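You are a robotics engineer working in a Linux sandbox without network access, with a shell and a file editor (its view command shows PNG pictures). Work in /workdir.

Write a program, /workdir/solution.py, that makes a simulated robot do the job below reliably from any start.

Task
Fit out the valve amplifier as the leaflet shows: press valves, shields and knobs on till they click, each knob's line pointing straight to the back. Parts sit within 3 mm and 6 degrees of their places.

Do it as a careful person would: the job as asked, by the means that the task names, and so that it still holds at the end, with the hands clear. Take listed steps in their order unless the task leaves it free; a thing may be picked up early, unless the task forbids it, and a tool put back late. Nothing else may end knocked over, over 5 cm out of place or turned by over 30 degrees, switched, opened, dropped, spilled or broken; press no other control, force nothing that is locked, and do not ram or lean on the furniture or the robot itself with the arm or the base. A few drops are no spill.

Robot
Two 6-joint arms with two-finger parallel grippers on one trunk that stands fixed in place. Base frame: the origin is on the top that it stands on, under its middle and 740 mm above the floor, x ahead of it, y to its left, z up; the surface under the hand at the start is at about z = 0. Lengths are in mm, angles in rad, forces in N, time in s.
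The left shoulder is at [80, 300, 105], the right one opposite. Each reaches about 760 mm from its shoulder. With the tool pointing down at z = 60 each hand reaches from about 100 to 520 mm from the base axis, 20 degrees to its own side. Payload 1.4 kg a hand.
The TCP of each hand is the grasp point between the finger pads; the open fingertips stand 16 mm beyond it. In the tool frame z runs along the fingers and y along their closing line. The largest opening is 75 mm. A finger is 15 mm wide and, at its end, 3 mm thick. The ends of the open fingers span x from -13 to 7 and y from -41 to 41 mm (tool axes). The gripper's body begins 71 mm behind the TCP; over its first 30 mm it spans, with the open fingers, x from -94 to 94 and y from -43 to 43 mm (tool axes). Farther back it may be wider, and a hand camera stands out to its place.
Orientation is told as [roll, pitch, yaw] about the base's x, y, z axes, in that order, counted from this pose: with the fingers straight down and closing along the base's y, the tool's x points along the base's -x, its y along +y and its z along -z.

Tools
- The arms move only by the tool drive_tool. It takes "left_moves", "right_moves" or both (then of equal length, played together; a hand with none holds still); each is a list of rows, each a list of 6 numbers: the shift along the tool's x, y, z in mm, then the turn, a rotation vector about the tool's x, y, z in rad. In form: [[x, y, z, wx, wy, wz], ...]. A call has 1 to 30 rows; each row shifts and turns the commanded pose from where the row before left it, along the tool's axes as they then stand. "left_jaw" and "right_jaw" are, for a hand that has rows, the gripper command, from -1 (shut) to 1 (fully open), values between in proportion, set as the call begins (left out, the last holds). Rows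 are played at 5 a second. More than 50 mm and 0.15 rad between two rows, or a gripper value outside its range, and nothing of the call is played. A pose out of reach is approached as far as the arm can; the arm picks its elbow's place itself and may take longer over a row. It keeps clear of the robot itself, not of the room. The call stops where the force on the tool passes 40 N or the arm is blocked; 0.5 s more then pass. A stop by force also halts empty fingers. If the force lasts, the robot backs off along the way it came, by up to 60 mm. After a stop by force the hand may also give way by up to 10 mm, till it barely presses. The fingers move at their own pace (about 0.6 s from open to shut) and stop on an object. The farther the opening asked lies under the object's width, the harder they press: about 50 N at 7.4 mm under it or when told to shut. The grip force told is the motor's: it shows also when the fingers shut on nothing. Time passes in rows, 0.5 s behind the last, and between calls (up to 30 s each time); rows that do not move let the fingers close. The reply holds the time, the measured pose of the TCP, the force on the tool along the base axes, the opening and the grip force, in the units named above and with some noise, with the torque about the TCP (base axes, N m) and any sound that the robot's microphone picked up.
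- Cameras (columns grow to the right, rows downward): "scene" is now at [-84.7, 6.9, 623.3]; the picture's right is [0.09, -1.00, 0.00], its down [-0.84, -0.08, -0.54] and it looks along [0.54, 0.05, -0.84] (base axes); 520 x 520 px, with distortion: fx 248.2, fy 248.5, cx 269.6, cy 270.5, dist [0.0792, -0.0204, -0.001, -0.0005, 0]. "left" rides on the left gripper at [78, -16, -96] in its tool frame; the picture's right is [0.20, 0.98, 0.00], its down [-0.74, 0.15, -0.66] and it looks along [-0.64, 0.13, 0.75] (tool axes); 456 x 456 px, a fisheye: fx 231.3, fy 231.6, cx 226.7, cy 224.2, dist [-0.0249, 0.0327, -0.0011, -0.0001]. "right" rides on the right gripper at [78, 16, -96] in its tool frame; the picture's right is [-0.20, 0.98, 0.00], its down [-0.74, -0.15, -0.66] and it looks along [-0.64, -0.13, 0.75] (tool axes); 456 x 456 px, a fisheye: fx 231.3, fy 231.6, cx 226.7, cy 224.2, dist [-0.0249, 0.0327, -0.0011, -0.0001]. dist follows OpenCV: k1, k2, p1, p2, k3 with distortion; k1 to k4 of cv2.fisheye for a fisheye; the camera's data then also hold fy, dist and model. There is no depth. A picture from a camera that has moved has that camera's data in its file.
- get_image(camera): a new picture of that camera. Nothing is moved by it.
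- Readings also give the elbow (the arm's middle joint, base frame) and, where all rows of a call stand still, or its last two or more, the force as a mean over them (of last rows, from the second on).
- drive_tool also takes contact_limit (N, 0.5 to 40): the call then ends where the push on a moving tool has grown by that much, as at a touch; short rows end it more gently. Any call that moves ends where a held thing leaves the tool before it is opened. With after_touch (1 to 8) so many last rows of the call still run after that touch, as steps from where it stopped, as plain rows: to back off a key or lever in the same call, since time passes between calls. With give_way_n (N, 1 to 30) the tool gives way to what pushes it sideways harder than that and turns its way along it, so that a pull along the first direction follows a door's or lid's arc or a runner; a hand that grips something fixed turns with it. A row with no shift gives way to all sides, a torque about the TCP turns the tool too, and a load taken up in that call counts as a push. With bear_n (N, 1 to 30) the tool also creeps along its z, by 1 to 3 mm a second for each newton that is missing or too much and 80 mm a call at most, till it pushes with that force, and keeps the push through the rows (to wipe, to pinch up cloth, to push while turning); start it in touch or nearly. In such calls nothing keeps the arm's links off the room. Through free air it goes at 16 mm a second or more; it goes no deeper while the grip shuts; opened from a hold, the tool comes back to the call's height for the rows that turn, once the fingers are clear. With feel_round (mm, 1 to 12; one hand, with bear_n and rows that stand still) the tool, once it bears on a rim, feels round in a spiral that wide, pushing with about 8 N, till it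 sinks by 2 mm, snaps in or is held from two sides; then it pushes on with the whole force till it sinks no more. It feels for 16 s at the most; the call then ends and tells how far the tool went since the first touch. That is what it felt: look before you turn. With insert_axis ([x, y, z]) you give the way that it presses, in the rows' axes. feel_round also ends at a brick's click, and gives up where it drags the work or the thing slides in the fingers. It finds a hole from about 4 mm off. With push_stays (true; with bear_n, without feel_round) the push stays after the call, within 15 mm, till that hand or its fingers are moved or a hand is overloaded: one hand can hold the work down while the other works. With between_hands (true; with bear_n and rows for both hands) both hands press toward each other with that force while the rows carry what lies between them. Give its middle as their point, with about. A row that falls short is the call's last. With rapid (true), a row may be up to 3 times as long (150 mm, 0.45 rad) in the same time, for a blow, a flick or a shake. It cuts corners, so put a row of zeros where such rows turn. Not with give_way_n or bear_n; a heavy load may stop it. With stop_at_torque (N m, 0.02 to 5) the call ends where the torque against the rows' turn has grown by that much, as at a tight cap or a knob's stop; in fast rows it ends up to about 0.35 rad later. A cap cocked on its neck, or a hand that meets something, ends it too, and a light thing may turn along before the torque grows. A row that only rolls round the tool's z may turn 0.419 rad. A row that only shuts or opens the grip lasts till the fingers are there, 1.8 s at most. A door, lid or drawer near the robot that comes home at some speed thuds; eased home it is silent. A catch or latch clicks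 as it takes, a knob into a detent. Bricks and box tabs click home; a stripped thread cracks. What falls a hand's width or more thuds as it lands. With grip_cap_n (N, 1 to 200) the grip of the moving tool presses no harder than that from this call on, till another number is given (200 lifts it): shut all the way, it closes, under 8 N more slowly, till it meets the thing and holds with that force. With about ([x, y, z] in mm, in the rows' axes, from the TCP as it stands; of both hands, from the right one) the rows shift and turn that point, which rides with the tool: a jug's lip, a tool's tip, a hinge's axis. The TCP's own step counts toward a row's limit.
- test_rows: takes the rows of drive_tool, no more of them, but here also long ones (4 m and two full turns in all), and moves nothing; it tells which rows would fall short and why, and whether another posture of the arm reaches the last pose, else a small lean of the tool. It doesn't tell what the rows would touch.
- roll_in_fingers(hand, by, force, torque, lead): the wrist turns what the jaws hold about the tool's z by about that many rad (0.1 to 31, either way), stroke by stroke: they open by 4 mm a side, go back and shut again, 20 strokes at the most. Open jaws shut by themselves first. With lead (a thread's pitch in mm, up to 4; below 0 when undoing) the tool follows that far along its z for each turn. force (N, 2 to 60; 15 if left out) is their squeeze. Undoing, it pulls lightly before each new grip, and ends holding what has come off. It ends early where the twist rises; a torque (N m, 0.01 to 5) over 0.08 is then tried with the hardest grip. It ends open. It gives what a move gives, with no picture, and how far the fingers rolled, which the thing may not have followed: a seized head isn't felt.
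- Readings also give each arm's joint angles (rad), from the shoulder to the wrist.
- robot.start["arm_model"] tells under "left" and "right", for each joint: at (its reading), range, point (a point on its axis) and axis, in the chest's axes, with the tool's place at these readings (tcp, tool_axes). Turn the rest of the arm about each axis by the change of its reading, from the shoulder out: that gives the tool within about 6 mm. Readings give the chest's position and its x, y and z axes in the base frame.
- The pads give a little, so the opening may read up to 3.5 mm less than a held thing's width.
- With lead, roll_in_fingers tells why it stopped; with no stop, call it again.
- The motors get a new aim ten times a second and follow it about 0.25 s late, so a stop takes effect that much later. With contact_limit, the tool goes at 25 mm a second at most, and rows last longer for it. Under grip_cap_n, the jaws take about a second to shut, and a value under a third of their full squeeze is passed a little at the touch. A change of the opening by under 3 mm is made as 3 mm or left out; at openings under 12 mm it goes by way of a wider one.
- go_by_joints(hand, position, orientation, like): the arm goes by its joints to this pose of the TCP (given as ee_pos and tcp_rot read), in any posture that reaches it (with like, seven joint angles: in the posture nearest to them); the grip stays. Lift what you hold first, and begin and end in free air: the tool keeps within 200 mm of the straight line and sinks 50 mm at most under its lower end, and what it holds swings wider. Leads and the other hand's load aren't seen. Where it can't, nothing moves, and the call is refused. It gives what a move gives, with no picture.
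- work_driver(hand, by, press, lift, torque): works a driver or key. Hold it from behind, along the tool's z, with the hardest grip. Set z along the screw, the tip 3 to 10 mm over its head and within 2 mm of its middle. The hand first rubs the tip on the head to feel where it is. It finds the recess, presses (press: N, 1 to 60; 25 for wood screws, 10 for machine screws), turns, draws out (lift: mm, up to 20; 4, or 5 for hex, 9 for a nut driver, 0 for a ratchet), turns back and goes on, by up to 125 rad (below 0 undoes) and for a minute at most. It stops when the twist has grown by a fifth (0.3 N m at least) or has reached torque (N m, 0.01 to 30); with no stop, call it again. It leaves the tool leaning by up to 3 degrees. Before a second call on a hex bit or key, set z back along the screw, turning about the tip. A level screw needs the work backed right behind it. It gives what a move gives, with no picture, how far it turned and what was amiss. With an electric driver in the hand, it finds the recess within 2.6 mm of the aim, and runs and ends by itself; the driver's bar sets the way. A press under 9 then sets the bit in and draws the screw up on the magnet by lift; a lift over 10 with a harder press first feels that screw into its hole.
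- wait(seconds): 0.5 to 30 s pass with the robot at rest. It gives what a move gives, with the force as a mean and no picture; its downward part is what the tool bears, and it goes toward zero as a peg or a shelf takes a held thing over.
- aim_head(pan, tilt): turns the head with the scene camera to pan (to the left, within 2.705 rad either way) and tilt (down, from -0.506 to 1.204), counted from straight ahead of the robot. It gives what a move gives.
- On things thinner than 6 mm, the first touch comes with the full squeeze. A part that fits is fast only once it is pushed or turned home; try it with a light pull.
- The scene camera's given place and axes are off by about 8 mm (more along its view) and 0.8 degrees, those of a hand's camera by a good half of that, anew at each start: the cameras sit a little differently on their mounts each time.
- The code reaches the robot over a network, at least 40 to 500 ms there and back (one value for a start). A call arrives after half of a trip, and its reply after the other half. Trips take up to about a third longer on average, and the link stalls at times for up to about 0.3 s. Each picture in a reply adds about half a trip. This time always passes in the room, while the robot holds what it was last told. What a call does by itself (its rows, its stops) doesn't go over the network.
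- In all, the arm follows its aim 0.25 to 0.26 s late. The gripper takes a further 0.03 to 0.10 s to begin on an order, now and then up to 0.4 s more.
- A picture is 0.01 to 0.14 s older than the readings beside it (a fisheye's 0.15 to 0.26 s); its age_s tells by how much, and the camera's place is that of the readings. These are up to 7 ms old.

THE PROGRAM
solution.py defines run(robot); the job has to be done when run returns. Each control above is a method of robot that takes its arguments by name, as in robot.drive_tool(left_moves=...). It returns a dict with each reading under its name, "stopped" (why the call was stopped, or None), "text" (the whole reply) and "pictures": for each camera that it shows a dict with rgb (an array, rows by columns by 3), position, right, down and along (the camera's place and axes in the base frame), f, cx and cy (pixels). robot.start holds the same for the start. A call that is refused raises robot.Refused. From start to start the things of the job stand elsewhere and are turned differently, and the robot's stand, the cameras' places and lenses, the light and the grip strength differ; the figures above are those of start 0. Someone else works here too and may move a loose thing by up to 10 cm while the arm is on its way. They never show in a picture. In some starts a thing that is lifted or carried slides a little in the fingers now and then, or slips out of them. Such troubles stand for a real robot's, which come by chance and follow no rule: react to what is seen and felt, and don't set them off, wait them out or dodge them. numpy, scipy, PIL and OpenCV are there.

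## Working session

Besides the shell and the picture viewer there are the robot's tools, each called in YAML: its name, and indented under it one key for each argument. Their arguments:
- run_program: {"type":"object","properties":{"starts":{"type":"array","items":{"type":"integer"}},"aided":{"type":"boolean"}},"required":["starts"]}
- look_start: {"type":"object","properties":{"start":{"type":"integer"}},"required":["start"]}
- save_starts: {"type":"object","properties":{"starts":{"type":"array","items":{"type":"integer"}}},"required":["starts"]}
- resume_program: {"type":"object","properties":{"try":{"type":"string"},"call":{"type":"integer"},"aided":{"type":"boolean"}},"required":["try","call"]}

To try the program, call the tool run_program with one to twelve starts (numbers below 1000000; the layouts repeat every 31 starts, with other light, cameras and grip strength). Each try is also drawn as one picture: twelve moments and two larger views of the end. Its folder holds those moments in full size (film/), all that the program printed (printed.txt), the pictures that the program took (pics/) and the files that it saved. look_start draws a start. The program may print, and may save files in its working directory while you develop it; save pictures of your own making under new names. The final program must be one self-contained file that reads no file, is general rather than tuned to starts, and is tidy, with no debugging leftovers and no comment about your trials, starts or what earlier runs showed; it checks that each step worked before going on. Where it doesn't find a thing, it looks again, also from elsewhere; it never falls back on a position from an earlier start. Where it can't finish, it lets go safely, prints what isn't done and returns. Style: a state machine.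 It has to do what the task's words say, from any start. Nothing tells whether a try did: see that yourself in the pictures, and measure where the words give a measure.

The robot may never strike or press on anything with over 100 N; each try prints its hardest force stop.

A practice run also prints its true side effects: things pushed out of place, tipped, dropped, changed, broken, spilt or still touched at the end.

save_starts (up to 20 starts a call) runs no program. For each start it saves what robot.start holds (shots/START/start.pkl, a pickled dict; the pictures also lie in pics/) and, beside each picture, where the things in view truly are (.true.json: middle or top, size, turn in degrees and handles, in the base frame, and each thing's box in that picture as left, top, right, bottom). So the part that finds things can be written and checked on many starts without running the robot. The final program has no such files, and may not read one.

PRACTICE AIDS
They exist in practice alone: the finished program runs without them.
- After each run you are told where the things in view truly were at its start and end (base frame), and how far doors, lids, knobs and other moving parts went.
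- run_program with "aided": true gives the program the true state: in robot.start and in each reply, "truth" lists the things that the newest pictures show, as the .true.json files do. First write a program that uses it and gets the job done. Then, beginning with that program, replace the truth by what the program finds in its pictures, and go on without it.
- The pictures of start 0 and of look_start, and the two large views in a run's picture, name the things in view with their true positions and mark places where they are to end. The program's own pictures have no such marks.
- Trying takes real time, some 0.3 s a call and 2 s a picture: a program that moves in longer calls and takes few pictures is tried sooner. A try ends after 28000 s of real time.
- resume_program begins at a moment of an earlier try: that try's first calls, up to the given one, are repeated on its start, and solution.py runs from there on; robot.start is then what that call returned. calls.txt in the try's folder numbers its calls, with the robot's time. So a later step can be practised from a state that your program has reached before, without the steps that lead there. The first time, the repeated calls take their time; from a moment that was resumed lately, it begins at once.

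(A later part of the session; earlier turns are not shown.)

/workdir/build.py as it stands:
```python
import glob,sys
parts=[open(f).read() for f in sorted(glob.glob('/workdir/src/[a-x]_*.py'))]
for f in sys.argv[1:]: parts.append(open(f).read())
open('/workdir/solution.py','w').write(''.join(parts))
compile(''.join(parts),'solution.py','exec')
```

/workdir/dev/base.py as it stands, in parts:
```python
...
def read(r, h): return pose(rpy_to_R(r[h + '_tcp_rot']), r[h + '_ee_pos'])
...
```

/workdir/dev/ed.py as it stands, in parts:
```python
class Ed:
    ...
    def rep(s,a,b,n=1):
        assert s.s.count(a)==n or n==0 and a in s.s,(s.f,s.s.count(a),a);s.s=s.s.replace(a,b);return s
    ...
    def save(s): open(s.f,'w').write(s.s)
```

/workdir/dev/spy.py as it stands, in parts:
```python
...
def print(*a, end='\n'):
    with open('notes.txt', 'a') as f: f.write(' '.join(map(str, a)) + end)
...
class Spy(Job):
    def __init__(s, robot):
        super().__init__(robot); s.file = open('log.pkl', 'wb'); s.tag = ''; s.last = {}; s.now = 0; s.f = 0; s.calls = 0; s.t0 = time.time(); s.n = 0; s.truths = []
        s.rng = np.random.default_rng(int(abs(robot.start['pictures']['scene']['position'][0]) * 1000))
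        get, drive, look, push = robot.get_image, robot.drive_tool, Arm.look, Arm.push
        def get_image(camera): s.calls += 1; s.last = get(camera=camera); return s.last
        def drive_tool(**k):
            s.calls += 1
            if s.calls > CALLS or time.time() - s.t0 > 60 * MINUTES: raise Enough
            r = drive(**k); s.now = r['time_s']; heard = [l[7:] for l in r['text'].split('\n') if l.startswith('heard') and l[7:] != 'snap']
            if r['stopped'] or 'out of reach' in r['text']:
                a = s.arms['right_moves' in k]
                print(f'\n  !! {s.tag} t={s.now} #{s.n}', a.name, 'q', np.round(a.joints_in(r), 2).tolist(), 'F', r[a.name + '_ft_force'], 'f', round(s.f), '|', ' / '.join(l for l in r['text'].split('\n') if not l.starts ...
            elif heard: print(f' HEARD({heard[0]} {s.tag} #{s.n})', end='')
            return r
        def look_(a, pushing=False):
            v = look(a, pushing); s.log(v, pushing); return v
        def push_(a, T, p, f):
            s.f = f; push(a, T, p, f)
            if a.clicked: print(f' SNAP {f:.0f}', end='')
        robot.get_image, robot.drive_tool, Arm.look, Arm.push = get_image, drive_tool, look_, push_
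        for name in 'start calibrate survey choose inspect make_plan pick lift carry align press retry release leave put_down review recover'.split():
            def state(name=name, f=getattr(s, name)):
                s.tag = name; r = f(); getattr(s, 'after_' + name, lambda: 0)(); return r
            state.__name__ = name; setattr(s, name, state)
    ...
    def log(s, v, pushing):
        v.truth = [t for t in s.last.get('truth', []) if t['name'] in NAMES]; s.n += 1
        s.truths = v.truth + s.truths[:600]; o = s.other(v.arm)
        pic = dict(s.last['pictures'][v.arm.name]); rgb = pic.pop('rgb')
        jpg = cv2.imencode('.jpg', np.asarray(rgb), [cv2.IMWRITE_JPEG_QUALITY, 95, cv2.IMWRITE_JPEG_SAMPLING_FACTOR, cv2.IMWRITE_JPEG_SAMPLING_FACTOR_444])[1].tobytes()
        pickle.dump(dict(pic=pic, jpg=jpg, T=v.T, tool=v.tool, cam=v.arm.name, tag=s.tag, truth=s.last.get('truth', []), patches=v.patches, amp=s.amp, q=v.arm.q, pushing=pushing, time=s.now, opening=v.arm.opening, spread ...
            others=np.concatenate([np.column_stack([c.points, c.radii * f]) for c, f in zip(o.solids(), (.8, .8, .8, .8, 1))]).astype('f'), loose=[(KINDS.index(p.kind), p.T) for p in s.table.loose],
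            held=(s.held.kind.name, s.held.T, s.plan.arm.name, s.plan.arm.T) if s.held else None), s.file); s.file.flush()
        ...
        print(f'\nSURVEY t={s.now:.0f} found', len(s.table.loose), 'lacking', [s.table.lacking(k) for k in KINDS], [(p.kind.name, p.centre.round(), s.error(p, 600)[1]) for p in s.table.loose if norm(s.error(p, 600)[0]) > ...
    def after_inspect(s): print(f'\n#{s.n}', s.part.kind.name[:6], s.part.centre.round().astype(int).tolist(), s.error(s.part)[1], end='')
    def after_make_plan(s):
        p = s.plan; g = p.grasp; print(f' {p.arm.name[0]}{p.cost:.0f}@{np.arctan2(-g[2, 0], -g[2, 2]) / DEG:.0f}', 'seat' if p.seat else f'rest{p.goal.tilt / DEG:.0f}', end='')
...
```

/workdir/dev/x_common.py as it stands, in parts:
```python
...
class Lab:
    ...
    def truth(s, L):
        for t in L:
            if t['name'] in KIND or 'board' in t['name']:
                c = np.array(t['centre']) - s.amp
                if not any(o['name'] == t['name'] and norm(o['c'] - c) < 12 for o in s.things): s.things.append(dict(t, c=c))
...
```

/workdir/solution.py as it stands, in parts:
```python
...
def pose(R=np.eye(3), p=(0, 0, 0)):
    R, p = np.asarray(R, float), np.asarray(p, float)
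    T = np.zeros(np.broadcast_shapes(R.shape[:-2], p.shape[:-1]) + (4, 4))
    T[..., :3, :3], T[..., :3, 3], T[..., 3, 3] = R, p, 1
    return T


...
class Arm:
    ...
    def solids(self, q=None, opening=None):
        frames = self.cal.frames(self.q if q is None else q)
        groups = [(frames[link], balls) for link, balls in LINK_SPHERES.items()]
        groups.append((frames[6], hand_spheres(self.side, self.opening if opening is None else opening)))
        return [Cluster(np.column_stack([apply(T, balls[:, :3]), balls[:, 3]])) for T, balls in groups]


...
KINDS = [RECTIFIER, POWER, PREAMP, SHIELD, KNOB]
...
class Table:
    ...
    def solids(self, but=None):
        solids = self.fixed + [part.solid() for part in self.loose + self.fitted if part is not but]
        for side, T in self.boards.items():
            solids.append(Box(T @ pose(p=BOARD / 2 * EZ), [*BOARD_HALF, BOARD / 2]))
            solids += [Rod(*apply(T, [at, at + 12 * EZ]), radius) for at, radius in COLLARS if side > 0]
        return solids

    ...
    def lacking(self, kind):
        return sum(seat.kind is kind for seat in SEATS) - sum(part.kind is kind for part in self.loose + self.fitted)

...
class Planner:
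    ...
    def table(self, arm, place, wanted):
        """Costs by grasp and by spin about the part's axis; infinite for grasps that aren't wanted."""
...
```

```bash
cd /workdir && cat src/c_space.py; sed -n 1,235p src/a_geometry.py
```

```text
# ---------------------------------------------------------------- free space

def spheres(radius, *spans):
    """Spheres (x, y, z, radius) on a grid; each span is a number or (first, last, count)."""
    axes = [np.linspace(*span) if isinstance(span, tuple) else [span] for span in spans]
    return np.stack(np.meshgrid(*axes, [radius]), -1).reshape(-1, 4)


# A finger's slices along the tool's z: z, back edge, thickness.
FINGER_SLICES = [(14, -10, 4), (10, -15, 5), (5, -19, 6), (0, -23, 7), (-6, -27, 9), (-13, -33, 11), (-21, -39, 14),
                 (-31, -48, 18), (-43, -58, 23)]
FINGER = np.concatenate([spheres(t / 2, (5 - t / 2, back + t / 2, 4), t / 2, z) for z, back, t in FINGER_SLICES])
PALM = np.concatenate([spheres(16, (-12, -88, 4), (-32, 32, 4), -67), spheres(32, -44, 0, (-95, -170, 4)),
                       spheres(18, -82, 0, -90)])
# Spheres that ride on the links, by link.
LINK_SPHERES = {0: spheres(48, (0, 20, 2), 0, (45, 105, 2)), 1: spheres(42, 0, 0, (50, 264, 6)),
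                2: np.concatenate([spheres(36, (20, 200, 6), 0, 58), spheres(42, 245, 0, 60)]),
                3: np.concatenate([spheres(35, 74, 0, (0, 70, 3)), spheres(35, 35, 0, 45)])}


def hand_spheres(side, opening):
    finger = FINGER + [0, opening / 2, 0, 0]
    slider = spheres(15, (-10, -55, 3), opening / 2 + 12, -62)
    camera = np.concatenate([spheres(21, 82, -17 * side, -104), spheres(10, (55, -5, 5), -8 * side, -114)])
    return np.concatenate([finger, finger * [1, -1, 1, 1], slider, slider * [1, -1, 1, 1], PALM, camera])


class Box:
    def __init__(self, T, half):
        self.T, self.half, self.centre, self.reach = T, np.asarray(half, float), T[:3, 3], norm(np.asarray(half))

    def distance(self, X):
        d = np.abs((X - self.centre) @ self.T[:3, :3]) - self.half
        return norm(np.maximum(d, 0)) + np.minimum(d.max(-1), 0)


def block(low, high):
    return Box(pose(p=np.add(low, high) / 2), np.subtract(high, low) / 2)


class Rod:
    def __init__(self, start, end, radius):
        self.centre, self.axis, self.half = np.add(start, end) / 2, unit(np.subtract(end, start)), norm(np.subtract(end, start)) / 2
        self.radius, self.reach = radius, np.hypot(self.half, radius)

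    def distance(self, X):
        d = X - self.centre
        along = d @ self.axis
        out, over = np.sqrt(np.maximum(np.square(d).sum(-1) - along ** 2, 0)) - self.radius, np.abs(along) - self.half
        return np.hypot(np.maximum(out, 0), np.maximum(over, 0)) + np.minimum(np.maximum(out, over), 0)


class Cluster:
    def __init__(self, balls):
        self.points, self.radii, self.centre = balls[:, :3], balls[:, 3], balls[:, :3].mean(0)
        self.reach = (norm(self.points - self.centre) + self.radii).max()

    def distance(self, X):
        square = np.square(X).sum(1)[:, None] - 2 * X @ self.points.T + np.square(self.points).sum(1)
        return (np.sqrt(square.clip(0)) - self.radii).min(1)


def placed_cluster(T, balls, margin=0.0):
    return Cluster(np.column_stack([apply(T, balls[:, :3]), balls[:, 3] + margin]))


def gaps(X, radii, obstacles, far=30.0):
    """How far each of the spheres with centres X (..., 3) stays from the obstacles and the table, up to far."""
    flat, radii = X.reshape(-1, 3), np.broadcast_to(radii, X.shape[:-1]).ravel()
    gap, square = np.minimum(flat[:, 2] - radii, far), np.square(flat).sum(1)
    low, high = flat.min(0), flat.max(0)
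    for obstacle in obstacles:
        c = obstacle.centre
        if norm(c - c.clip(low, high)) < obstacle.reach + far + 50:
            near = np.flatnonzero(square - 2 * flat @ c + c @ c < np.square(far + radii + obstacle.reach))
            gap[near] = np.minimum(gap[near], obstacle.distance(flat[near]) - radii[near])
    return gap.reshape(X.shape[:-1])


def unhidden(eyes, targets, obstacles, nearest=0.14):
    return gaps(targets + (eyes - targets) * np.geomspace(nearest, 0.8, 20)[:, None, None], 0, obstacles).min(0) > 1


# What the hand must stay clear of on its own arm, by link; None is the frame of the base.
OWN_BODY = {None: [block([-60, -96, -10], [37, 96, 55])],
            0: [Rod([-10, 0, 0], [-10, 0, 120], 55)],
            1: [Rod([0, -26, 0], [0, 26, 0], 44), Rod([0, 0, 0], [0, 0, 264], 33)]}
AMPLIFIER = [block([-97, -171, 0], [96, 171, DECK]), block([-110, -171, 10], [-90, 171, 45]),
             block([13, 88, DECK], [87, 160, 113]), block([13, -160, DECK], [87, -88, 113]),
             *(Rod(p * [1, 1, 0], p, r) for r, places in ((17.5, LARGE_SOCKETS), (12.5, SMALL_SOCKETS), (6, SHAFTS))
               for p in places)]
LEAFLET = Box(pose(turn(1, 19 * DEG), [266, 0, 130]), [6, 300, 146])
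LEADS = [block([120, -535, 0], [197, -406, 14]), block([-35, -535, 0], [120, -410, 4])]


class Space:
    """The room for one arm, with its present opening and load, among a list of obstacles."""

    def __init__(self, arm, obstacles, opening=None, load=None):
        self.arm, self.obstacles = arm, obstacles
        self.hand = hand_spheres(arm.side, arm.opening if opening is None else opening)
        if load is not None:
            self.hand = np.concatenate([self.hand, load])

    def gaps(self, q):
        """For joint angles (n, 6): the gaps of the hand's spheres, and the least of the links' and on the own arm."""
        frames = self.arm.cal.frames(q)
        hand, wrist = apply(frames[:, 6], self.hand[:, :3]), apply(frames[:, 3], LINK_SPHERES[3][:, :3])
        room = np.min([gaps(apply(frames[:, link], LINK_SPHERES[link][:, :3]), LINK_SPHERES[link][:, 3], self.obstacles).min(1)
                       for link in (1, 2, 3)], 0)
        outer = self.hand[:, 3] > 6
        X, radii = np.concatenate([hand[:, outer], wrist], 1), np.concatenate([self.hand[outer, 3], LINK_SPHERES[3][:, 3]])
        for link, solids in OWN_BODY.items():
            local = apply(inv(self.arm.cal.base if link is None else frames[:, link]), X)
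            for solid in solids:
                room = np.minimum(room, 4 * ((solid.distance(local) - radii).min(1) - 9))
        return gaps(hand, self.hand[:, 3], self.obstacles), room

    def clearances(self, q):
        """The room of the fingers, of the rest of the hand with its load, of the links, and within the joints' ranges."""
        hand, room = self.gaps(q)
        return np.column_stack([hand[:, :2 * len(FINGER)].min(1), hand[:, 2 * len(FINGER):].min(1), room, 400 * joint_margin(q)])

    def route(self, start, goal, rng, margin=14.0):
        """Joint angles from start to goal with straight, clear ways between them, or None."""
        ends = np.array([start, goal])
        at_ends = self.clearances(ends)

        def free(q):
            wanted = (at_ends - 0.5 + 0.08 * travel(q[:, None] - ends)[..., None]).min(1).clip(max=margin)
            return (self.clearances(q) > wanted).all(1)

        def open_way(a, b):
            q = np.linspace(a, b, int(travel(b - a) / 14) + 2)
            return free(q[len(q) // 8::4]).all() and free(q).all()

        if open_way(start, goal):
            return [start, goal]
        trees = [[start]], [[goal]]
        for attempt in range(300):
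            spread = min(0.15 + attempt / 100, 1.0) * np.array([0.5, 0.6, 0.6, 1, 0.7, 0.7])
            side = attempt % 2
            centre = trees[side][rng.integers(len(trees[side]))][-1] if attempt % 6 > 3 else \
                start + rng.uniform(-0.1, 1.1) * (goal - start)
            choices = centre + spread * (rng.normal(size=(6, 6)) - [0, 0.5, 0.5, 0, 0, 0])
            for q in choices[free(choices)][:1]:
                nearest = [min(tree, key=lambda way: travel(way[-1] - q)) for tree in trees]
                linked = [open_way(way[-1], q) for way in nearest]
                if all(linked):
                    return shortened(nearest[0] + [q] + nearest[1][::-1], open_way, rng)
                for tree, way, reached in zip(trees, nearest, linked):
                    if reached:
                        tree.append(way + [q])
        return None


def travel(dq):
    """About how far the hand moves, in mm, for a change of the joint angles."""
    return norm(dq * [400, 400, 400, 250, 180, 130])


def shortened(way, open_way, rng):
    for _ in range(12):
        if len(way) < 3:
            break
        i, j = np.sort(rng.choice(len(way) - 1, 2, replace=False))
        a, b = (way[k] + rng.choice([end, rng.random()]) * (way[k + 1] - way[k]) for k, end in ((i, 0), (j, 1)))
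        if open_way(a, b):
            way = way[:i + 1] + [a, b] + way[j + 1:]
            way = way[:1] + [q for before, q in zip(way, way[1:]) if travel(q - before) > 1e-6]
    return way
import base64
import copy
import zlib
from collections import namedtuple
from contextlib import suppress
from itertools import chain, islice

import cv2
import numpy as np
from scipy.optimize import least_squares
from scipy.spatial.transform import Rotation

DEG = np.pi / 180
EX, EY, EZ = np.eye(3)


# ---------------------------------------------------------------- geometry

def rot(v):
    return cv2.Rodrigues(np.asarray(v, float))[0]


def rotvec(R):
    return Rotation.from_matrix(R).as_rotvec()


def pose(R=np.eye(3), p=(0, 0, 0)):
    R, p = np.asarray(R, float), np.asarray(p, float)
    T = np.zeros(np.broadcast_shapes(R.shape[:-2], p.shape[:-1]) + (4, 4))
    T[..., :3, :3], T[..., :3, 3], T[..., 3, 3] = R, p, 1
    return T


def inv(T):
    R = np.swapaxes(T[..., :3, :3], -1, -2)
    return pose(R, -(R @ T[..., :3, 3:])[..., 0])


def apply(T, X):
    return np.asarray(X, float) @ np.swapaxes(T[..., :3, :3], -1, -2) + T[..., None, :3, 3] \
        if T.ndim > 2 else np.asarray(X, float) @ T[:3, :3].T + T[:3, 3]


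def moved(T, shift):
    return pose(T[..., :3, :3], T[..., :3, 3] + shift)


def nudged(T, x):
    """T turned by the rotation vector x[:3] and shifted by x[3:], in its own axes."""
    return T @ pose(rot(x[:3]), x[3:])


def norm(v):
    return np.sqrt(np.square(v).sum(-1))


def unit(v):
    v = np.asarray(v, float)
    return v / (norm(v)[..., None] + 1e-12)


def wrap(angle):
    return (angle + np.pi) % (2 * np.pi) - np.pi


def turn(axis, angle):
    """Rotations about a coordinate axis (0, 1 or 2) for an array of angles."""
    c, s = np.cos(angle), np.sin(angle)
    i, j = (axis + 1) % 3, (axis + 2) % 3
    R = np.zeros(np.shape(angle) + (3, 3))
    R[..., axis, axis], R[..., i, i], R[..., j, j], R[..., i, j], R[..., j, i] = 1, c, c, -s, s
    return R


def frame_along(axis, hint=(0.8, 0.6, 0)):
    """Rotations that take z to the given axes, and x as near to the hint as can be."""
    y = unit(np.cross(axis, hint))
    return np.stack([np.cross(y, axis), y, axis], -1)


def swing(a, b):
    """The least rotation that takes the direction a to b."""
    normal = np.cross(a, b)
    return rot(unit(normal) * np.arctan2(norm(normal), a @ b))


# ---------------------------------------------------------------- kinematics
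# Joints: azimuth, shoulder, elbow, wrist pitch, wrist yaw, roll; the frame sits under the arm's base axis.

SIDE = {'left': 1.0, 'right': -1.0}
DOWN = np.diag([-1.0, 1.0, -1.0])
JOINT_AXIS = (2, 1, 1, 1, 2, 0)
JOINT_AT = np.array([[0, 0, 0], [20, 0, 105], [0, 0, 264], [245, 0, 60], [74, 0, 0], [0, 0, 0]], float)
JOINT_LOW = np.array([-2.3, -1.535, -0.95, -1.535, -1.3, -2.059])
JOINT_HIGH = np.array([2.3, 2.059, 1.483, 1.535, 1.3, 2.059])
FLANGE = pose([[0, 0, 1], [0, 1, 0], [-1, 0, 0]], [166.3, 0, -44])
LINK_MASSES = [(1, (0, 0, 189), 1.4), (2, (177, 0, 43), 0.9), (3, (74, 0, 0), 0.45), (4, (35, 0, 0), 0.35),
               (5, (76, 0, -4), 0.6)]


def links(q):
    """Frames of the six links and of the tool, for joint angles (..., 6)."""
    T, frames = np.eye(4), []
    for i in range(6):
        T = T @ pose(turn(JOINT_AXIS[i], q[..., i]), JOINT_AT[i])
        frames.append(T)
    return np.stack(frames + [T @ FLANGE], -3)


def joint_axes(frames):
    return np.stack([frames[..., i, :3, JOINT_AXIS[i]] for i in range(6)], -2)


def jacobian(frames, point):
    """Rows 0 to 2: how the joints move a point that rides on the tool; rows 3 to 5: how they turn it."""
    axes = joint_axes(frames)
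    return np.swapaxes(np.concatenate([np.cross(axes, point[..., None, :] - frames[..., :6, :3, 3]), axes], -1), -1, -2)


def gravity_torque(frames):
    axes, torque = joint_axes(frames), 0
    for link, at, mass in LINK_MASSES:
        lever = (frames[..., link, :3, :] @ [*at, 1])[..., None, :] - frames[..., :6, :3, 3]
        torque = torque + (np.arange(6) <= link) * (axes * np.cross(lever, -9.81e-3 * mass * EZ)).sum(-1)
    return torque


def solve_joints(T):
    """Joint angles for tool poses (..., 4, 4); where a pose is out of reach, the elbow is out of range."""
    upper, fore, bend = 264.0, np.hypot(245, 60), np.arctan2(60, 245)
    x, z = T[..., :3, 0], T[..., :3, 2]
    wrist = T[..., :3, 3] - 166.3 * z - 44.0 * x - 105 * EZ
    azimuth = np.arctan2(wrist[..., 1], wrist[..., 0])
    axes = turn(2, azimuth)
    out, side = axes[..., 0], axes[..., 1]
    yaw = np.arcsin(np.clip((z * side).sum(-1), -1, 1))
    pitch = np.arctan2(-z[..., 2], (z * out).sum(-1))
    normal = out * np.sin(pitch)[..., None] + EZ * np.cos(pitch)[..., None]
    roll = np.arctan2((x * np.cross(normal, z)).sum(-1), -(x * normal).sum(-1))
    reach, height = norm(wrist[..., :2]) - 20 - 74 * np.cos(pitch), wrist[..., 2] + 74 * np.sin(pitch)
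    span = np.hypot(reach, height)
    cosine = (upper ** 2 + span ** 2 - fore ** 2) / (2 * upper * span)
    shoulder = np.arctan2(reach, height) - np.arccos(np.clip(cosine, -1, 1))
    slope = np.arctan2(upper * np.cos(shoulder) - height, reach - upper * np.sin(shoulder)) + bend
    return np.stack([azimuth, shoulder, slope - shoulder, pitch - slope, yaw, roll], -1)


def joint_margin(q):
    return np.minimum(q - JOINT_LOW, JOINT_HIGH - q).min(-1)


def tool_axes(heading, tilt=0.0, lean=0.0):
    """Fingers down with the camera behind, facing heading; tilt swings them forward, lean to the left."""
    heading, tilt, lean = np.broadcast_arrays(heading, tilt, lean)
    return turn(2, heading) @ turn(0, lean) @ turn(1, -tilt) @ DOWN


def camera_mount(side):
    along, right = unit([-0.6433, 0.1332 * side, 0.7539]), np.array([0.203 * side, 0.9792, 0])
    right = unit(right - along * (along @ right))
    return pose(np.column_stack([right, np.cross(along, right), along]), [78.25, -16.2 * side, -96.1])


# ---------------------------------------------------------------- cameras

def given_pose(picture):
    u, _, vt = np.linalg.svd(np.column_stack([picture['right'], picture['down'], picture['along']]))
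    return pose(u @ vt, picture['position'])


def sample(image, uv, method=cv2.INTER_LINEAR):
    uv = np.asarray(uv, np.float32)
    flat = uv.reshape(-1, 2)
    padded = np.concatenate([flat, np.zeros((-len(flat) % 512, 2), np.float32)]).reshape(-1, 512, 2)
    values = cv2.remap(image, padded, None, method).reshape(-1, *image.shape[2:])
    return values[:len(flat)].reshape(uv.shape[:-1] + image.shape[2:])


class View:
    """A picture, with its lens and the pose T of its camera."""

    def __init__(self, picture, T):
        self.rgb, self.T = np.asarray(picture['rgb']), T
        self.focal = np.array([picture['f'], picture['fy']])
        self.centre = np.array([picture['cx'], picture['cy']])
        self.dist = np.asarray(picture['dist'], float)
        self.fisheye = picture['model'] == 'fisheye'
        self.level = np.log(self.rgb[::4, ::4] + np.float32(10)).mean()

    @property
    def eye(self):
        return self.T[:3, 3]

    def within(self, frame):
        """The same view, told in another frame."""
        view = copy.copy(self)
        view.T = inv(frame) @ self.T
        return view

    def project(self, X, T=None):
        T = self.T if T is None else T
        c, k = (np.asarray(X, float) - T[:3, 3]) @ T[:3, :3], self.dist
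        if self.fisheye:
            r = norm(c[..., :2]) + 1e-9
            t = np.arctan2(r, c[..., 2])
            t2 = np.minimum(t * t, 2.5)
            ab = c[..., :2] * (t * (1 + t2 * (k[0] + t2 * (k[1] + t2 * (k[2] + t2 * k[3])))) / r)[..., None]
        else:
            ab = c[..., :2] / np.maximum(c[..., 2:], 1e-3)
            r2 = np.minimum(np.square(ab).sum(-1, keepdims=True), 3.0)
            tangential = k[[3, 2]]
            ab = ab * (1 + r2 * (k[0] + r2 * (k[1] + r2 * k[4])) + 2 * (ab @ tangential)[..., None]) + r2 * tangential
        return ab * self.focal + self.centre

    def rays(self, uv):
        ab, k = (np.asarray(uv, float) - self.centre) / self.focal, self.dist
        if self.fisheye:
            r = norm(ab)[..., None] + 1e-9
            t = r
            for _ in range(6):
                t2 = t * t
                t = r / (1 + t2 * (k[0] + t2 * (k[1] + t2 * (k[2] + t2 * k[3]))))
            d = np.concatenate([ab / r * np.sin(t), np.cos(t)], -1)
        else:
            ab = cv2.undistortPoints(ab.reshape(-1, 1, 2), np.eye(3), k).reshape(ab.shape)
            d = unit(np.concatenate([ab, np.ones_like(ab[..., :1])], -1))
        return d @ self.T[:3, :3].T

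    def on_plane(self, uv, z):
        d = self.rays(uv)
        return self.eye + d * (z - self.eye[2]) / d[..., 2:]

    def inside(self, uv, border=4):
        within = ((uv > border) & (uv < self.rgb.shape[0] - 1 - border)).all(-1)
        return within & (norm(uv - self.centre) < 268 - border) if self.fisheye else within
```

```bash
cd /workdir && cat dev/labels.py dev/truth.py dev/lib.py dev/notes.sh dev/pack.py dev/label_all.sh dev/ed.py
```

```text
# usage: labels.py net logs... -> sets/NAME.idx (+ .bin); sets/NAME.tracks lists the lying parts
import os;os.environ['OPENBLAS_NUM_THREADS']='1'
exec(open('dev/lib.py').read()); exec(open('dev/truth.py').read());load_net(sys.argv[1])
from scipy.ndimage import convolve1d
TH=np.arange(720)*.5*DEG;PS=np.arange(-12,12.1,1)*DEG
AX=np.stack([np.sin(TH)[:,None]*np.cos(PS),np.sin(PS)+0*TH[:,None],np.cos(TH)[:,None]*np.cos(PS)],-1)
G=np.arange(-360,360)*.5
def blur(p,chance,kind):
    k=(G==0)+.02*np.exp(-np.abs(G)/.5)+chance*np.exp(-np.abs(G)/7)+1e-9
    p=np.fft.irfft(np.fft.rfft(p,axis=0)*np.fft.rfft(np.fft.ifftshift(k))[:,None],axis=0).clip(1e-14)
    w=.002+chance*(8 if kind is RECTIFIER else 1);p=convolve1d(p,[w/4,w,1,w,w/4],axis=1,mode='constant');return p/p.sum()
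def parts_in(e): return [(NAMES[t['name']],np.array(t['centre'])-e['amp'],t) for t in e['truth'] if t['name'] in NAMES]
def sigma(e): return .35 if e['patches']>=10 else .7 if e['patches']>=5 else 3. if e['pushing'] else 1.6
def holds(L):
    mount={e['cam']:inv(e['tool'])@e['T'] for e in L};segs=[];cur=None
    for i,e in enumerate(L):
        if not e['held']: cur=None;continue
        k=next(k for k in KINDS if k.name==e['held'][0]);own=e['cam']==e['held'][2]
        if cur is None or cur['kind'] is not k or cur['arm']!=e['held'][2]: cur=dict(kind=k,arm=e['held'][2],obs=[],T0=e['held'][1]);segs.append(cur)
        if own: cur['obs'].append(dict(tool=e['T']@inv(mount[e['cam']]),s=sigma(e),idx=[],t=None,time=e['time'],tag=e['tag']))
        if not cur['obs'] or cur['obs'][-1]['time']!=e['time']: continue
        o=cur['obs'][-1];o['idx'].append(i);c=apply(o['tool'],Part(k,e['held'][1]).centre)
        near=[(norm(p-c),p,t) for kk,p,t in parts_in(e) if kk is k and norm(p-c)<30 and abs(apply(inv(o['tool']),p)[1])<6]
        if near and o['t'] is None and e['opening' ]>0: _,o['c'],o['t']=min(near,key=lambda x:x[0])
    for s in segs:
        k=s['kind'];O=[o for o in s['obs'] if o['t'] is not None and k.width-6<L[o['idx'][0]]['opening']<2*k.radius+2];s['O']=O
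        if not O: continue
        runs=[]
        for o in O:
            o['ct']=apply(inv(o['tool']),o['c']);o['new']=True
            if runs:
                w=np.array([1/p['s']**2 for p in runs[-1]]);m=w@np.array([p['ct'] for p in runs[-1]])/w.sum();o['new']=norm(o['ct']-m)>2.9*np.sqrt(o['s']**2+1/w.sum()) or norm(o['ct']-m)>3
            if o['new']: runs.append([])
            runs[-1].append(o)
        for r in runs:
            w=np.array([1/p['s']**2 for p in r]);m=w@np.array([p['ct'] for p in r])/w.sum()
            for o in r: o['m'],o['ms']=m,max(np.sqrt(1/w.sum()),.45*min(p['s'] for p in r))
        a0=s['T0'][:3,2];d=wrap(TH-np.arctan2(a0[0],a0[2]))/DEG
        p=(np.exp(-np.abs(d)/2)+.3*np.exp(-(180-np.abs(d))/2)+1e-6)[:,None]*np.exp(-np.abs(PS/DEG)/(2 if k is RECTIFIER else .7));p/=p.sum();F=[]
        for o in O:
            o['ch']=.02 if o['new'] else .002 if o['tag'] in('press','retry') else 2e-4;st=.45 if o['s']<.8 else .7
            o['like']=(np.exp(-np.square((np.arccos((AX@o['tool'][2,:3]).clip(-1,1))/DEG-o['t']['tilt'])/st)/2)+1e-8).astype('f')
            p=blur(p,o['ch'],k)*o['like'];p/=p.sum();F.append(p.astype('f'))
        b=np.ones_like(p)
        for o,f in zip(O[::-1],F[::-1]):
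            post=f*b;post/=post.sum();a=np.einsum('ij,ijk->k',post,AX);o['sd']=np.sqrt(max(2*(1-norm(a)),0))/DEG;o['a']=unit(a);b=blur(b*o.pop('like'),o['ch'],k)
    return segs
def track_axis(tr,L,hint):
    k,c,t=tr['k'],tr['c'],tr['t'];tilt=t['tilt']*DEG
    if t['tilt']<=1 or t['tilt']>=179: return EZ*np.sign(np.cos(tilt)),'stand',9
    seat=min((s for s in SEATS if s.kind is k),key=lambda s:norm((s.centre-c)[:2]));d=(c-seat.ends[0])[:2]
    if t['tilt']<20 and c[2]>DECK and abs(norm(d)-k.length/2*np.sin(tilt))<1.1 and k is not KNOB: return axis_of(np.arctan2(d[1],d[0]),tilt),'stand',9
    if t['tilt']<=3 and k is KNOB: return EZ,'stand',9
    idx=[]
    for i in sorted(tr['idx'],key=lambda i:norm(L[i]['T'][:3,3]-c)+60*(L[i]['tag']=='pick')):
        eye=L[i]['T'][:3,3]
        if len(idx)<7 and norm(eye-c)<330 and all(norm(eye-L[j]['T'][:3,3])>40 for j in idx): idx.append(i)
    V=[view_of(L[i]) for i in idx]
    for v,i in zip(V,idx): v.doubt=1.5*sigma(L[i])
    V=[v for v in V if shows(v,c)];flat=abs(t['tilt']-90)<5;yaw=t['yaw']*DEG;res=[]
    def snapped(az): d=wrap(4*(az-yaw))/4;return az-d*(abs(d)<7*DEG)
    if flat and hint is not None: return axis_of(snapped(np.arctan2(hint[1],hint[0])),tilt),'lying',8
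    if len(V)<2: return None,'unknown',0
    if flat:
        az=np.arange(0,180,2)*DEG;A=axis_of(az,tilt);S=0
        for v in V:
            im=np.log(cv2.GaussianBlur(v.rgb.astype('f'),(0,0),.8)+10);n=unit(np.cross(A,c-v.eye))
            P=c+A[:,None,None]*np.linspace(-.36,.36,16)[:,None,None]*k.length+n[:,None,None]*np.arange(-k.radius-2,k.radius+2.1,1)[:,None]
            d=np.diff(sample(im,v.project(P)),axis=2);x=np.sqrt(np.square(d.mean(1)).sum(-1)).sum(1)-.5*np.sqrt(d.var(1).sum(-1)).sum(1);S=S+(x-np.median(x))/(x.std()+.5)
        az=snapped(az[S.argmax()]);res=[refined(Part(k,np.eye(4)).placed(c,axis_of(a,tilt)),V,pose(p=c),(.1,.1,2,.5,.5,.5),2)[1].sum() for a in(az,az+np.pi)]
        return axis_of(az+np.pi*(res[1]>res[0]),tilt),'lying',abs(res[0]-res[1])
    for az in yaw+np.arange(8 if 20<t['tilt']<160 else 4)*np.pi/(4 if 20<t['tilt']<160 else 2):
        p,sup=refined(Part(k,np.eye(4)).placed(c,axis_of(az,tilt)),V,pose(p=c),(.1,.1,40,.5,.5,.5),3);res.append((sup.sum(),np.arctan2(p.axis[1],p.axis[0])))
    best=max(res);other=max([r[0] for r in res if abs(wrap(r[1]-best[1]))>.6],default=0);margin=best[0]-other
    if best[0]<1 or not flat and margin<.25*best[0] and t['tilt']>4: return None,'unknown',0
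    return axis_of(snapped(best[1]) if flat else best[1],tilt),'lying' if t['tilt']>12 else 'stand',margin if flat else 7
FLIPS=eval(open('dev/flips.txt').read()) if os.path.exists('dev/flips.txt') else {}
for f in sys.argv[2:]:
    name=os.path.basename(f)[:-4];L=read_log(f);segs=holds(L);held={};t0=time.time();cnt={}
    for s in segs:
        for o in s['obs']:
            for i in o['idx']: held[i]=(s['kind'],o)
    tracks=[];rows=[]
    for i,e in enumerate(L):
        row=[];h=held.get(i)
        for k,c,t in parts_in(e):
            if h and h[0] is k and 'a' in h[1] and norm(c-h[1]['c'])<2.5: row.append((k,c,t,'held'));continue
            if e['held'] and e['held'][0]==k.name and norm(apply(e['held'][3],Part(k,e['held'][1]).centre)-c)<25: row.append((k,c,t,None));continue
            tr=next((r for r in tracks[::-1] if r['k'] is k and norm(r['c']-c)<(3.5 if t['tilt']>60 else 1.8) and abs(r['t']['tilt']-t['tilt'])<=(2 if t['tilt']>60 else 1) and (t['tilt']<60 or abs(np.sin((r['t']['yaw']-t['yaw'])*DEG))<.06)),None)
            if tr is None: tr=dict(k=k,c=c,t=t,idx=[]);tracks.append(tr)
            tr['idx'].append(i);row.append((k,c,t,tr))
        if h and 'a' in h[1] and not any(r[3]=='held' for r in row) and e['cam']==e['held'][2]: row.append((h[0],h[1]['c'],h[1]['t'],'held'))
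        rows.append(row)
    for n,tr in enumerate(tracks):
        hint=None
        for s in segs:
            for o in s['O'][:1]+s['O'][-1:]:
                if s['kind'] is tr['k'] and o['sd']<5 and norm((o['c']-tr['c'])[:2])<9 and abs(o['t']['tilt']-90)<15 and any(abs(p['t']['tilt']-90)>8 for p in s['O']) and min(abs(i-o['idx'][0]) for i in tr['idx'])<14: hint=o['tool'][:3,:3]@o['a']
        tr['a'],tr['why'],tr['margin']=track_axis(tr,L,hint)
    for tr in sorted(tracks,key=lambda r:-r['margin']):
        if tr['a'] is not None and abs(tr['t']['tilt']-90)<5:
            o=next((o for o in tracks if o['k'] is tr['k'] and o['a'] is not None and o['margin']>tr['margin'] and norm(o['c']-tr['c'])<20 and abs(o['a']@tr['a'])>.9),None)
            if o: tr['a']=tr['a']*np.where([1,1,0],np.sign(o['a']@tr['a']),1);tr['margin']=o['margin']-1e-3;tr['child']=o
    lying=[]
    for tr in tracks:
        if tr['a'] is not None and abs(tr['t']['tilt']-90)<5:
            root=tr
            while 'child' in root: root=root['child']
            key=(name,*root['c'].round().astype(int).tolist());fl=np.sign(root['a'][:2]@FLIPS[key]) if key in FLIPS else 1
            if root is tr: lying.append(dict(key=key,k=KINDS.index(tr['k']),c=tr['c'],a=tr['a']*(fl or 1),margin=tr['margin'],idx=tr['idx'],amp=L[0]['amp']))
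            if fl==0 or tr['margin']<(1.5 if tr['k'] is SHIELD else .8) and key not in FLIPS: tr['why']='unknown'
            tr['final']=tr['a']*[fl,fl,1]
    out=[];blob=open(f'sets/{name}.bin','wb')
    for i,(e,row) in enumerate(zip(L,rows)):
        labs=[];noise=sigma(e)
        for k,c,t,tr in row:
            l=dict(k=KINDS.index(k),c=c,a=None,why='unknown')
            if tr=='held':
                o=held[i][1];own=e['cam']==e['held'][2];m=apply(o['tool'],o['m'])
                if o['sd']<1.6+2*(k is KNOB): l.update(a=o['tool'][:3,:3]@o['a'],why='held',c=m if own else m.clip(c-.5,c+.5) if o['s']<.8 else c,noise=max(o['ms'],.25*o['sd']) if own else np.hypot(noise,.2*o['sd']))
            elif tr and tr['why']!='unknown':
                a=tr.get('final',tr['a'])
                if abs(t['tilt']-90)<5 and abs(tr['t']['tilt']-90)<5: a=axis_of(np.arctan2(a[1],a[0]),t['tilt']*DEG)
                seat=next((s for s in SEATS if s.kind is k and norm(s.centre-c)<1 and t['tilt']<=1),None)
                l.update(a=a,why=tr['why'],c=seat.centre if seat and t['tilt']==0 else c)
            cnt[l['why']]=cnt.get(l['why'],0)+1;labs.append(l)
        labs=[l for l in labs if not(l['k']==2 and any(m['k']==3 and norm(m['c']-l['c'])<22 and abs(l['c'][0])<5 for m in labs))]
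        png=cv2.imencode('.png',depth_of(e))[1].tobytes();at=blob.tell();blob.write(e['jpg']);blob.write(png)
        out.append(dict(at=(at,len(e['jpg']),len(png)),pic={k:e['pic'][k] for k in('f','fy','cx','cy','dist','model')},T=e['T'],labs=labs,noise=noise,tag=e['tag'],run=name,i=i,cam=e['cam'],own=bool(e['held']) and e['held'][2]==e['cam'],holding=e['held'] and e['held'][0]))
    for e in out:
        if e['tag']=='calibrate': e['tag']='cal'
    add_unlisted(out)
    for e in out:
        e['labs']=[l for l in e['labs'] if l['why']!='unlisted' or not any(m['why']=='held' and norm(m['c']-l['c'])<30 for m in e['labs'])]
    eyes=np.array([e['T'][:3,3] for e in out]);Z=np.array([e['T'][:3,2] for e in out]);H=np.array([str(e['holding'])+e['cam'] for e in out])
    same=(norm(eyes[:,None]-eyes)<18)&(Z@Z.T>.985)&(H[:,None]==H)
    for e,n in zip(out,same.sum(1)): e['weight']=n**-.8
    pickle.dump(out,open(f'sets/{name}.idx','wb'));pickle.dump(lying,open(f'sets/{name}.tracks','wb'))
    sd=[o['sd'] for s in segs for o in s['O']]
    print(name,len(out),cnt,f"weight {sum(e['weight'] for e in out):.0f} sd {np.percentile(sd or [0],[50,90])} lying {len(lying)} unsure {sum(l['margin']<7 for l in lying)} {time.time()-t0:.0f}s",flush=True)
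NAMES = {'small preamp valve': PREAMP, 'power valve': POWER, 'rectifier valve': RECTIFIER, 'valve shield': SHIELD, 'control knob': KNOB}
def rough_part(t, amp, sign=1):
    k = NAMES[t['name']]; c = np.array(t['centre']) - amp; tilt = t['tilt'] * DEG
    R = turn(2, (t['yaw'] + 90) * DEG) if t['tilt'] < 3 else turn(2, (t['yaw'] + 90 * sign) * DEG) @ turn(1, tilt)
    return Part(k, pose(R, c - k.length / 2 * R[:, 2]))
def view_of(e):
    v = View(dict(e['pic'], rgb=cv2.imdecode(np.frombuffer(e['jpg'], np.uint8), 1)), e['T']); v.tool, v.patches = e['tool'], e['patches']
    v.doubt = .35 if v.patches >= 8 else .7 if v.patches >= 5 else 3. if e['pushing'] else 1.4; return v
def axis_of(az, tilt): return np.stack([np.cos(az) * np.sin(tilt), np.sin(az) * np.sin(tilt), np.cos(tilt) + 0 * az], -1)
UV4=np.stack(np.meshgrid(*[np.arange(114)*4+1.5]*2),-1).reshape(-1,2)
def depth_of(e,T=None):
    L=[(e['tool'],e['cam'],e['opening'])]
    if 'others' not in e and e['held'] and e['held'][2]!=e['cam']: L.append((e['held'][3],e['held'][2],next(k.width for k in KINDS if k.name==e['held'][0])-2))
    B=[np.column_stack([apply(T_,(h:=hand_spheres(SIDE[n],o))[:,:3]),h[:,3]]) for T_,n,o in L];B[0]=B[0][:78]
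    B=np.concatenate(B+([e['others']] if 'others' in e else [])).astype('f');v=View(dict(e['pic'],rgb=np.zeros((456,456,3),'u1')),e['T']);r=v.rays(UV4).astype('f');c=B[:,:3]-v.eye.astype('f');al=r@c.T
    h=np.square(B[:,3])-np.square(c).sum(1)+al*al;d=np.where((h>0)&(al>20),al-np.sqrt(h.clip(0)),510).min(1)
    for b in AMPLIFIER[:4]:
        t=(b.centre-v.eye+np.array([-1,1])[:,None,None]*(b.half-2))/r;lo,hi=t.min(0).max(1),t.max(0).min(1);d=np.where((lo<hi)&(lo>0),np.minimum(d,lo),d)
    d[(UV4[:,1]>345)&(np.abs(UV4[:,0]-228)<130)]=30
    return cv2.morphologyEx((d.clip(0,510)/2).astype('u1').reshape(114,114),cv2.MORPH_OPEN,np.ones((2,2)))
def add_unlisted(L):
    tracks=[]
    for i,e in enumerate(L):
        for l in e['labs']:
            if l['why']=='held': continue
            t=next((t for t in tracks if t['l']['k']==l['k'] and norm(t['l']['c']-l['c'])<4),None)
            if t is None: t=dict(l=l,first=0 if e['tag'] in('cal','survey','inspect') else i);tracks.append(t)
            t['last']=len(L) if abs(l['c'][1])<120 and l['c'][2]>60 else i
    for i,e in enumerate(L):
        for t in tracks:
            if t['first']<=i<=t['last'] and not any(m['k'] in(t['l']['k'],3) and norm(m['c']-t['l']['c'])<12 for m in e['labs']): e['labs'].append(dict(t['l'],why='unlisted'))
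import glob,pickle,sys,json,time
for f in sorted(glob.glob('/workdir/src/[a-x]_*.py')): exec(compile(open(f).read(),f,'exec'))
np.set_printoptions(precision=2,suppress=True,linewidth=200)
def shape_net(which):
    w,first,D=(48,24,((1,1),(2,2),(4,1),(1,2),(2,1),(1,1))) if which=='wide' else (32,16,((1,1),(2,2),(4,1),(2,1)))
    B=[(9*w,w),(w,w)];globals().update(BLOCK=B,DILATIONS=D,LAYERS=[(108,first),(4*first,w),*B,(4*w,w),*B*(len(D)+1),(w,14)])
def load_net(name):
    flat=np.load(f'/workdir/data/{name}.npy');o=[];i=0;shape_net('wide' if len(flat)>1e5 else 'narrow')
    for a,b in LAYERS: o.append(flat[i:i+(a+1)*b].reshape(a+1,b));i+=(a+1)*b
    globals()['WEIGHTS']=o
def read_log(f):
    if f.endswith('.pkl'): return pickle.load(open(f,'rb'))
    L=[]
    with open(f,'rb') as h:
        while True:
            try: L.append(pickle.load(h))
            except Exception: return L
for d in "$@"; do echo "=== $d"; sed -E -e 's/ \[-?0\.0 -?0\.0 -?0\.0\]//g' -e 's/Setback in/SB/' -e 's/(left|right) hand out of reach, approached as far as the arm can: row [0-9]+ \(row [0-9]+:/OOR/' -e 's/stopped in row [0-9]+ \((left|right) hand\): //' -e 's/the force on the tool passed its limit at/FORCE/' -e 's/ \(the readings are from after the stop\);//' -e 's/SB [a-z_]+: the (left|right) arm was stopped.*//' -e 's/there is no clear way for the/NOWAY/' -e 's/al \[-?0\.[0-6] -?0\.[0-6] -?0\.[0-9]\] t[01]\/[01]/al/g' -e 's/foot \[ ?-?0\.[0-9]? +-?0\.[0-9]? +([0-9.]+) ?\]/f\1/g' -e 's/ F \[[^]]*\]//' -e 's/; short by.*//' $d/notes.txt | grep -v '^ *$' | uniq | cut -c1-${W:-260}; done
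# moves run logs to data/ and drops the runs' pictures
import sys,os,shutil
for d in sys.argv[1:]:
    if os.path.exists(d+'/log.pkl'): shutil.move(d+'/log.pkl','data/'+os.path.basename(d.rstrip('/'))+'.log')
    shutil.rmtree(d+'/pics',ignore_errors=True)
net=$1; shift; A=(); B=(); i=0
for f in "$@"; do if ((i++%2)); then A+=($f); else B+=($f); fi; done
python3 dev/labels.py $net "${A[@]}" > /tmp/l1.txt 2>&1 &
python3 dev/labels.py $net "${B[@]}" > /tmp/l2.txt 2>&1; wait; cat /tmp/l1.txt /tmp/l2.txt | sort | tr -d "'{}:" | cut -c1-150
class Ed:
    def __init__(s,f): s.f=f if '/' in f else next(iter(__import__('glob').glob(f'/workdir/src/{f}_*.py')));s.s=open(s.f).read()
    def rep(s,a,b,n=1):
        assert s.s.count(a)==n or n==0 and a in s.s,(s.f,s.s.count(a),a);s.s=s.s.replace(a,b);return s
    def between(s,a,b,new):
        i=s.s.index(a);j=s.s.index(b,i) if b else len(s.s);s.s=s.s[:i]+new+s.s[j:];return s
    def save(s): open(s.f,'w').write(s.s)
```

```bash
cd /workdir && python3 - <<'E'
exec(open('dev/ed.py').read())
e=Ed('dev/spy.py')
e.rep("survey choose inspect make_plan pick lift carry align","survey search choose inspect make_plan pick lift carry line_up align")
e.rep("o.solids()","o.solids(margin=0)")
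e.rep("    def after_inspect(s)","    def after_search(s): print(f'\\nSEARCH t={s.now:.0f} #{s.n} lacking', [s.table.lacking(k) for k in KINDS], end='')\n    def after_inspect(s)")
e.rep("def after_inspect(s): print(f'\\n#{s.n}'","def after_inspect(s): print(f'\\n#{s.n} t{s.now:.0f}'")
e.save()
e=Ed('dev/labels.py')
e.rep("k.width-6<L[o['idx'][0]]['opening']<2*k.radius+2","k.across.width-6<L[o['idx'][0]]['opening']<2*k.radius+2")
e.rep("V,pose(p=c),(.1","V,(.1",2)
e.save()
e=Ed('dev/truth.py');e.rep("next(k.width for","next(k.across.width for");e.save()
E
python3 build.py dev/names.py dev/spy.py; wc solution.py; df -h /workdir | tail -1
```

```text
  2571  13633 170012 solution.py
/dev/vda        252G  4.0G   78G   5% /
```

run_program:
  starts: [12,13]
  aided: true

```text
start 12: the program ran to its end; ended at 4104 s after 2494 calls; force stops 1, the hardest at 40 N; side effects: va shield is still touched; picture: runs/023_start12/film.png
truly, at the start (base frame, mm): small preamp valve middle [257.0, 407.0, 39.0], turned -90.0 degrees; small preamp valve middle [150.0, 324.0, 10.0], turned -129.0 degrees; small preamp valve middle [257.0, 283.0, 39.0], turned -90.0 degrees; valve shield middle [357.0, -152.0, 23.0], turned 52.0 degrees; valve shield middle [327.0, -245.0, 40.0], turned -90.0 degrees; valve shield middle [327.0, -307.0, 40.0], turned -90.0 degrees; power valve middle [327.0, 345.0, 53.0], turned -90.0 degrees; power valve middle [327.0, 283.0, 53.0], turned -90.0 degrees; rectifier valve middle [327.0, 407.0, 55.0], turned -90.0 degrees; control knob middle [255.0, -176.0, 18.0], turned -90.0 degrees; control knob middle [166.0, -283.0, 9.0], turned 35.0 degrees; control knob middle [222.0, -272.0, 18.0], turned -170.0 degrees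; control knob middle [274.0, -267.0, 18.0], turned 70.0 degrees; red patch plug middle [444.0, -365.0, 7.0], turned -90.0 degrees; valve board middle [285.0, 345.0, 11.0], turned -90.0 degrees; red patch plug middle [444.0, -405.0, 7.0], turned -90.0 degrees
truly, at the end (base frame, mm): small preamp valve middle [285.0, -5.0, 84.0], turned -80.0 degrees; valve shield middle [357.0, -152.0, 23.0], turned 52.0 degrees; valve shield middle [285.0, 49.0, 96.0], turned -94.0 degrees; valve shield middle [285.0, 105.0, 87.0], turned -69.0 degrees; power valve middle [342.0, 50.0, 98.0], turned 68.0 degrees; power valve middle [341.0, -5.0, 98.0], turned -180.0 degrees; rectifier valve middle [342.0, 105.0, 100.0], turned 120.0 degrees; control knob middle [255.0, -176.0, 18.0], turned -90.0 degrees; control knob middle [166.0, -283.0, 9.0], turned 35.0 degrees; control knob middle [222.0, -272.0, 18.0], turned -170.0 degrees; control knob middle [274.0, -267.0, 18.0], turned 69.0 degrees; valve amplifier chassis middle [285.0, 50.0, 56.0], turned -90.0 degrees; knob board middle [285.0, -245.0, 5.0], turned -90.0 degrees; amplifier leaflet middle [595.0, 50.0, 133.0], turned -90.0 degrees; valve board middle [284.0, 345.0, 11.0], turned -90.0 degrees; red patch lead middle [329.0, -385.0, 3.0]

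start 13: the program ran to its end; ended at 3807 s after 2652 calls; force stops 0; side effects: va shield is still touched; picture: runs/023_start13/film.png
truly, at the start (base frame, mm): small preamp valve middle [251.0, 338.0, 39.0], turned -88.0 degrees; small preamp valve middle [253.0, 276.0, 39.0], turned -88.0 degrees; valve shield middle [327.0, -183.0, 40.0], turned -90.0 degrees; valve shield middle [327.0, -245.0, 40.0], turned -90.0 degrees; valve shield middle [327.0, -307.0, 40.0], turned -90.0 degrees; power valve middle [321.0, 340.0, 53.0], turned -88.0 degrees; power valve middle [323.0, 278.0, 53.0], turned -88.0 degrees; rectifier valve middle [319.0, 402.0, 55.0], turned -88.0 degrees; control knob middle [269.0, -192.0, 18.0], turned 75.0 degrees; control knob middle [173.0, -266.0, 9.0], turned -42.0 degrees; control knob middle [255.0, -268.0, 18.0], turned -90.0 degrees; control knob middle [255.0, -314.0, 18.0], turned -90.0 degrees; red patch plug middle [444.0, -365.0, 7.0], turned -90.0 degrees; red patch plug middle [444.0, -405.0, 7.0], turned -90.0 degrees; red patch lead middle [329.0, -385.0, 3.0]; valve board middle [279.0, 339.0, 11.0], turned -88.0 degrees
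truly, at the end (base frame, mm): small preamp valve middle [285.0, -5.0, 84.0], turned -88.0 degrees; valve shield middle [286.0, 52.0, 95.0], turned -165.0 degrees; valve shield middle [286.0, 105.0, 87.0], turned -70.0 degrees; valve shield middle [327.0, -307.0, 40.0], turned -90.0 degrees; power valve middle [342.0, 50.0, 98.0], turned 172.0 degrees; power valve middle [342.0, -5.0, 98.0], turned 112.0 degrees; rectifier valve middle [342.0, 105.0, 100.0], turned 120.0 degrees; control knob middle [269.0, -192.0, 18.0], turned 75.0 degrees; control knob middle [173.0, -266.0, 9.0], turned -42.0 degrees; control knob middle [255.0, -268.0, 18.0], turned -90.0 degrees; control knob middle [255.0, -314.0, 18.0], turned -90.0 degrees; valve amplifier chassis middle [286.0, 50.0, 56.0], turned -90.0 degrees; knob board middle [285.0, -245.0, 5.0], turned -90.0 degrees; valve board middle [280.0, 338.0, 11.0], turned -88.0 degrees; amplifier leaflet middle [595.0, 50.0, 133.0], turned -90.0 degrees; red patch lead middle [329.0, -385.0, 3.0]
```

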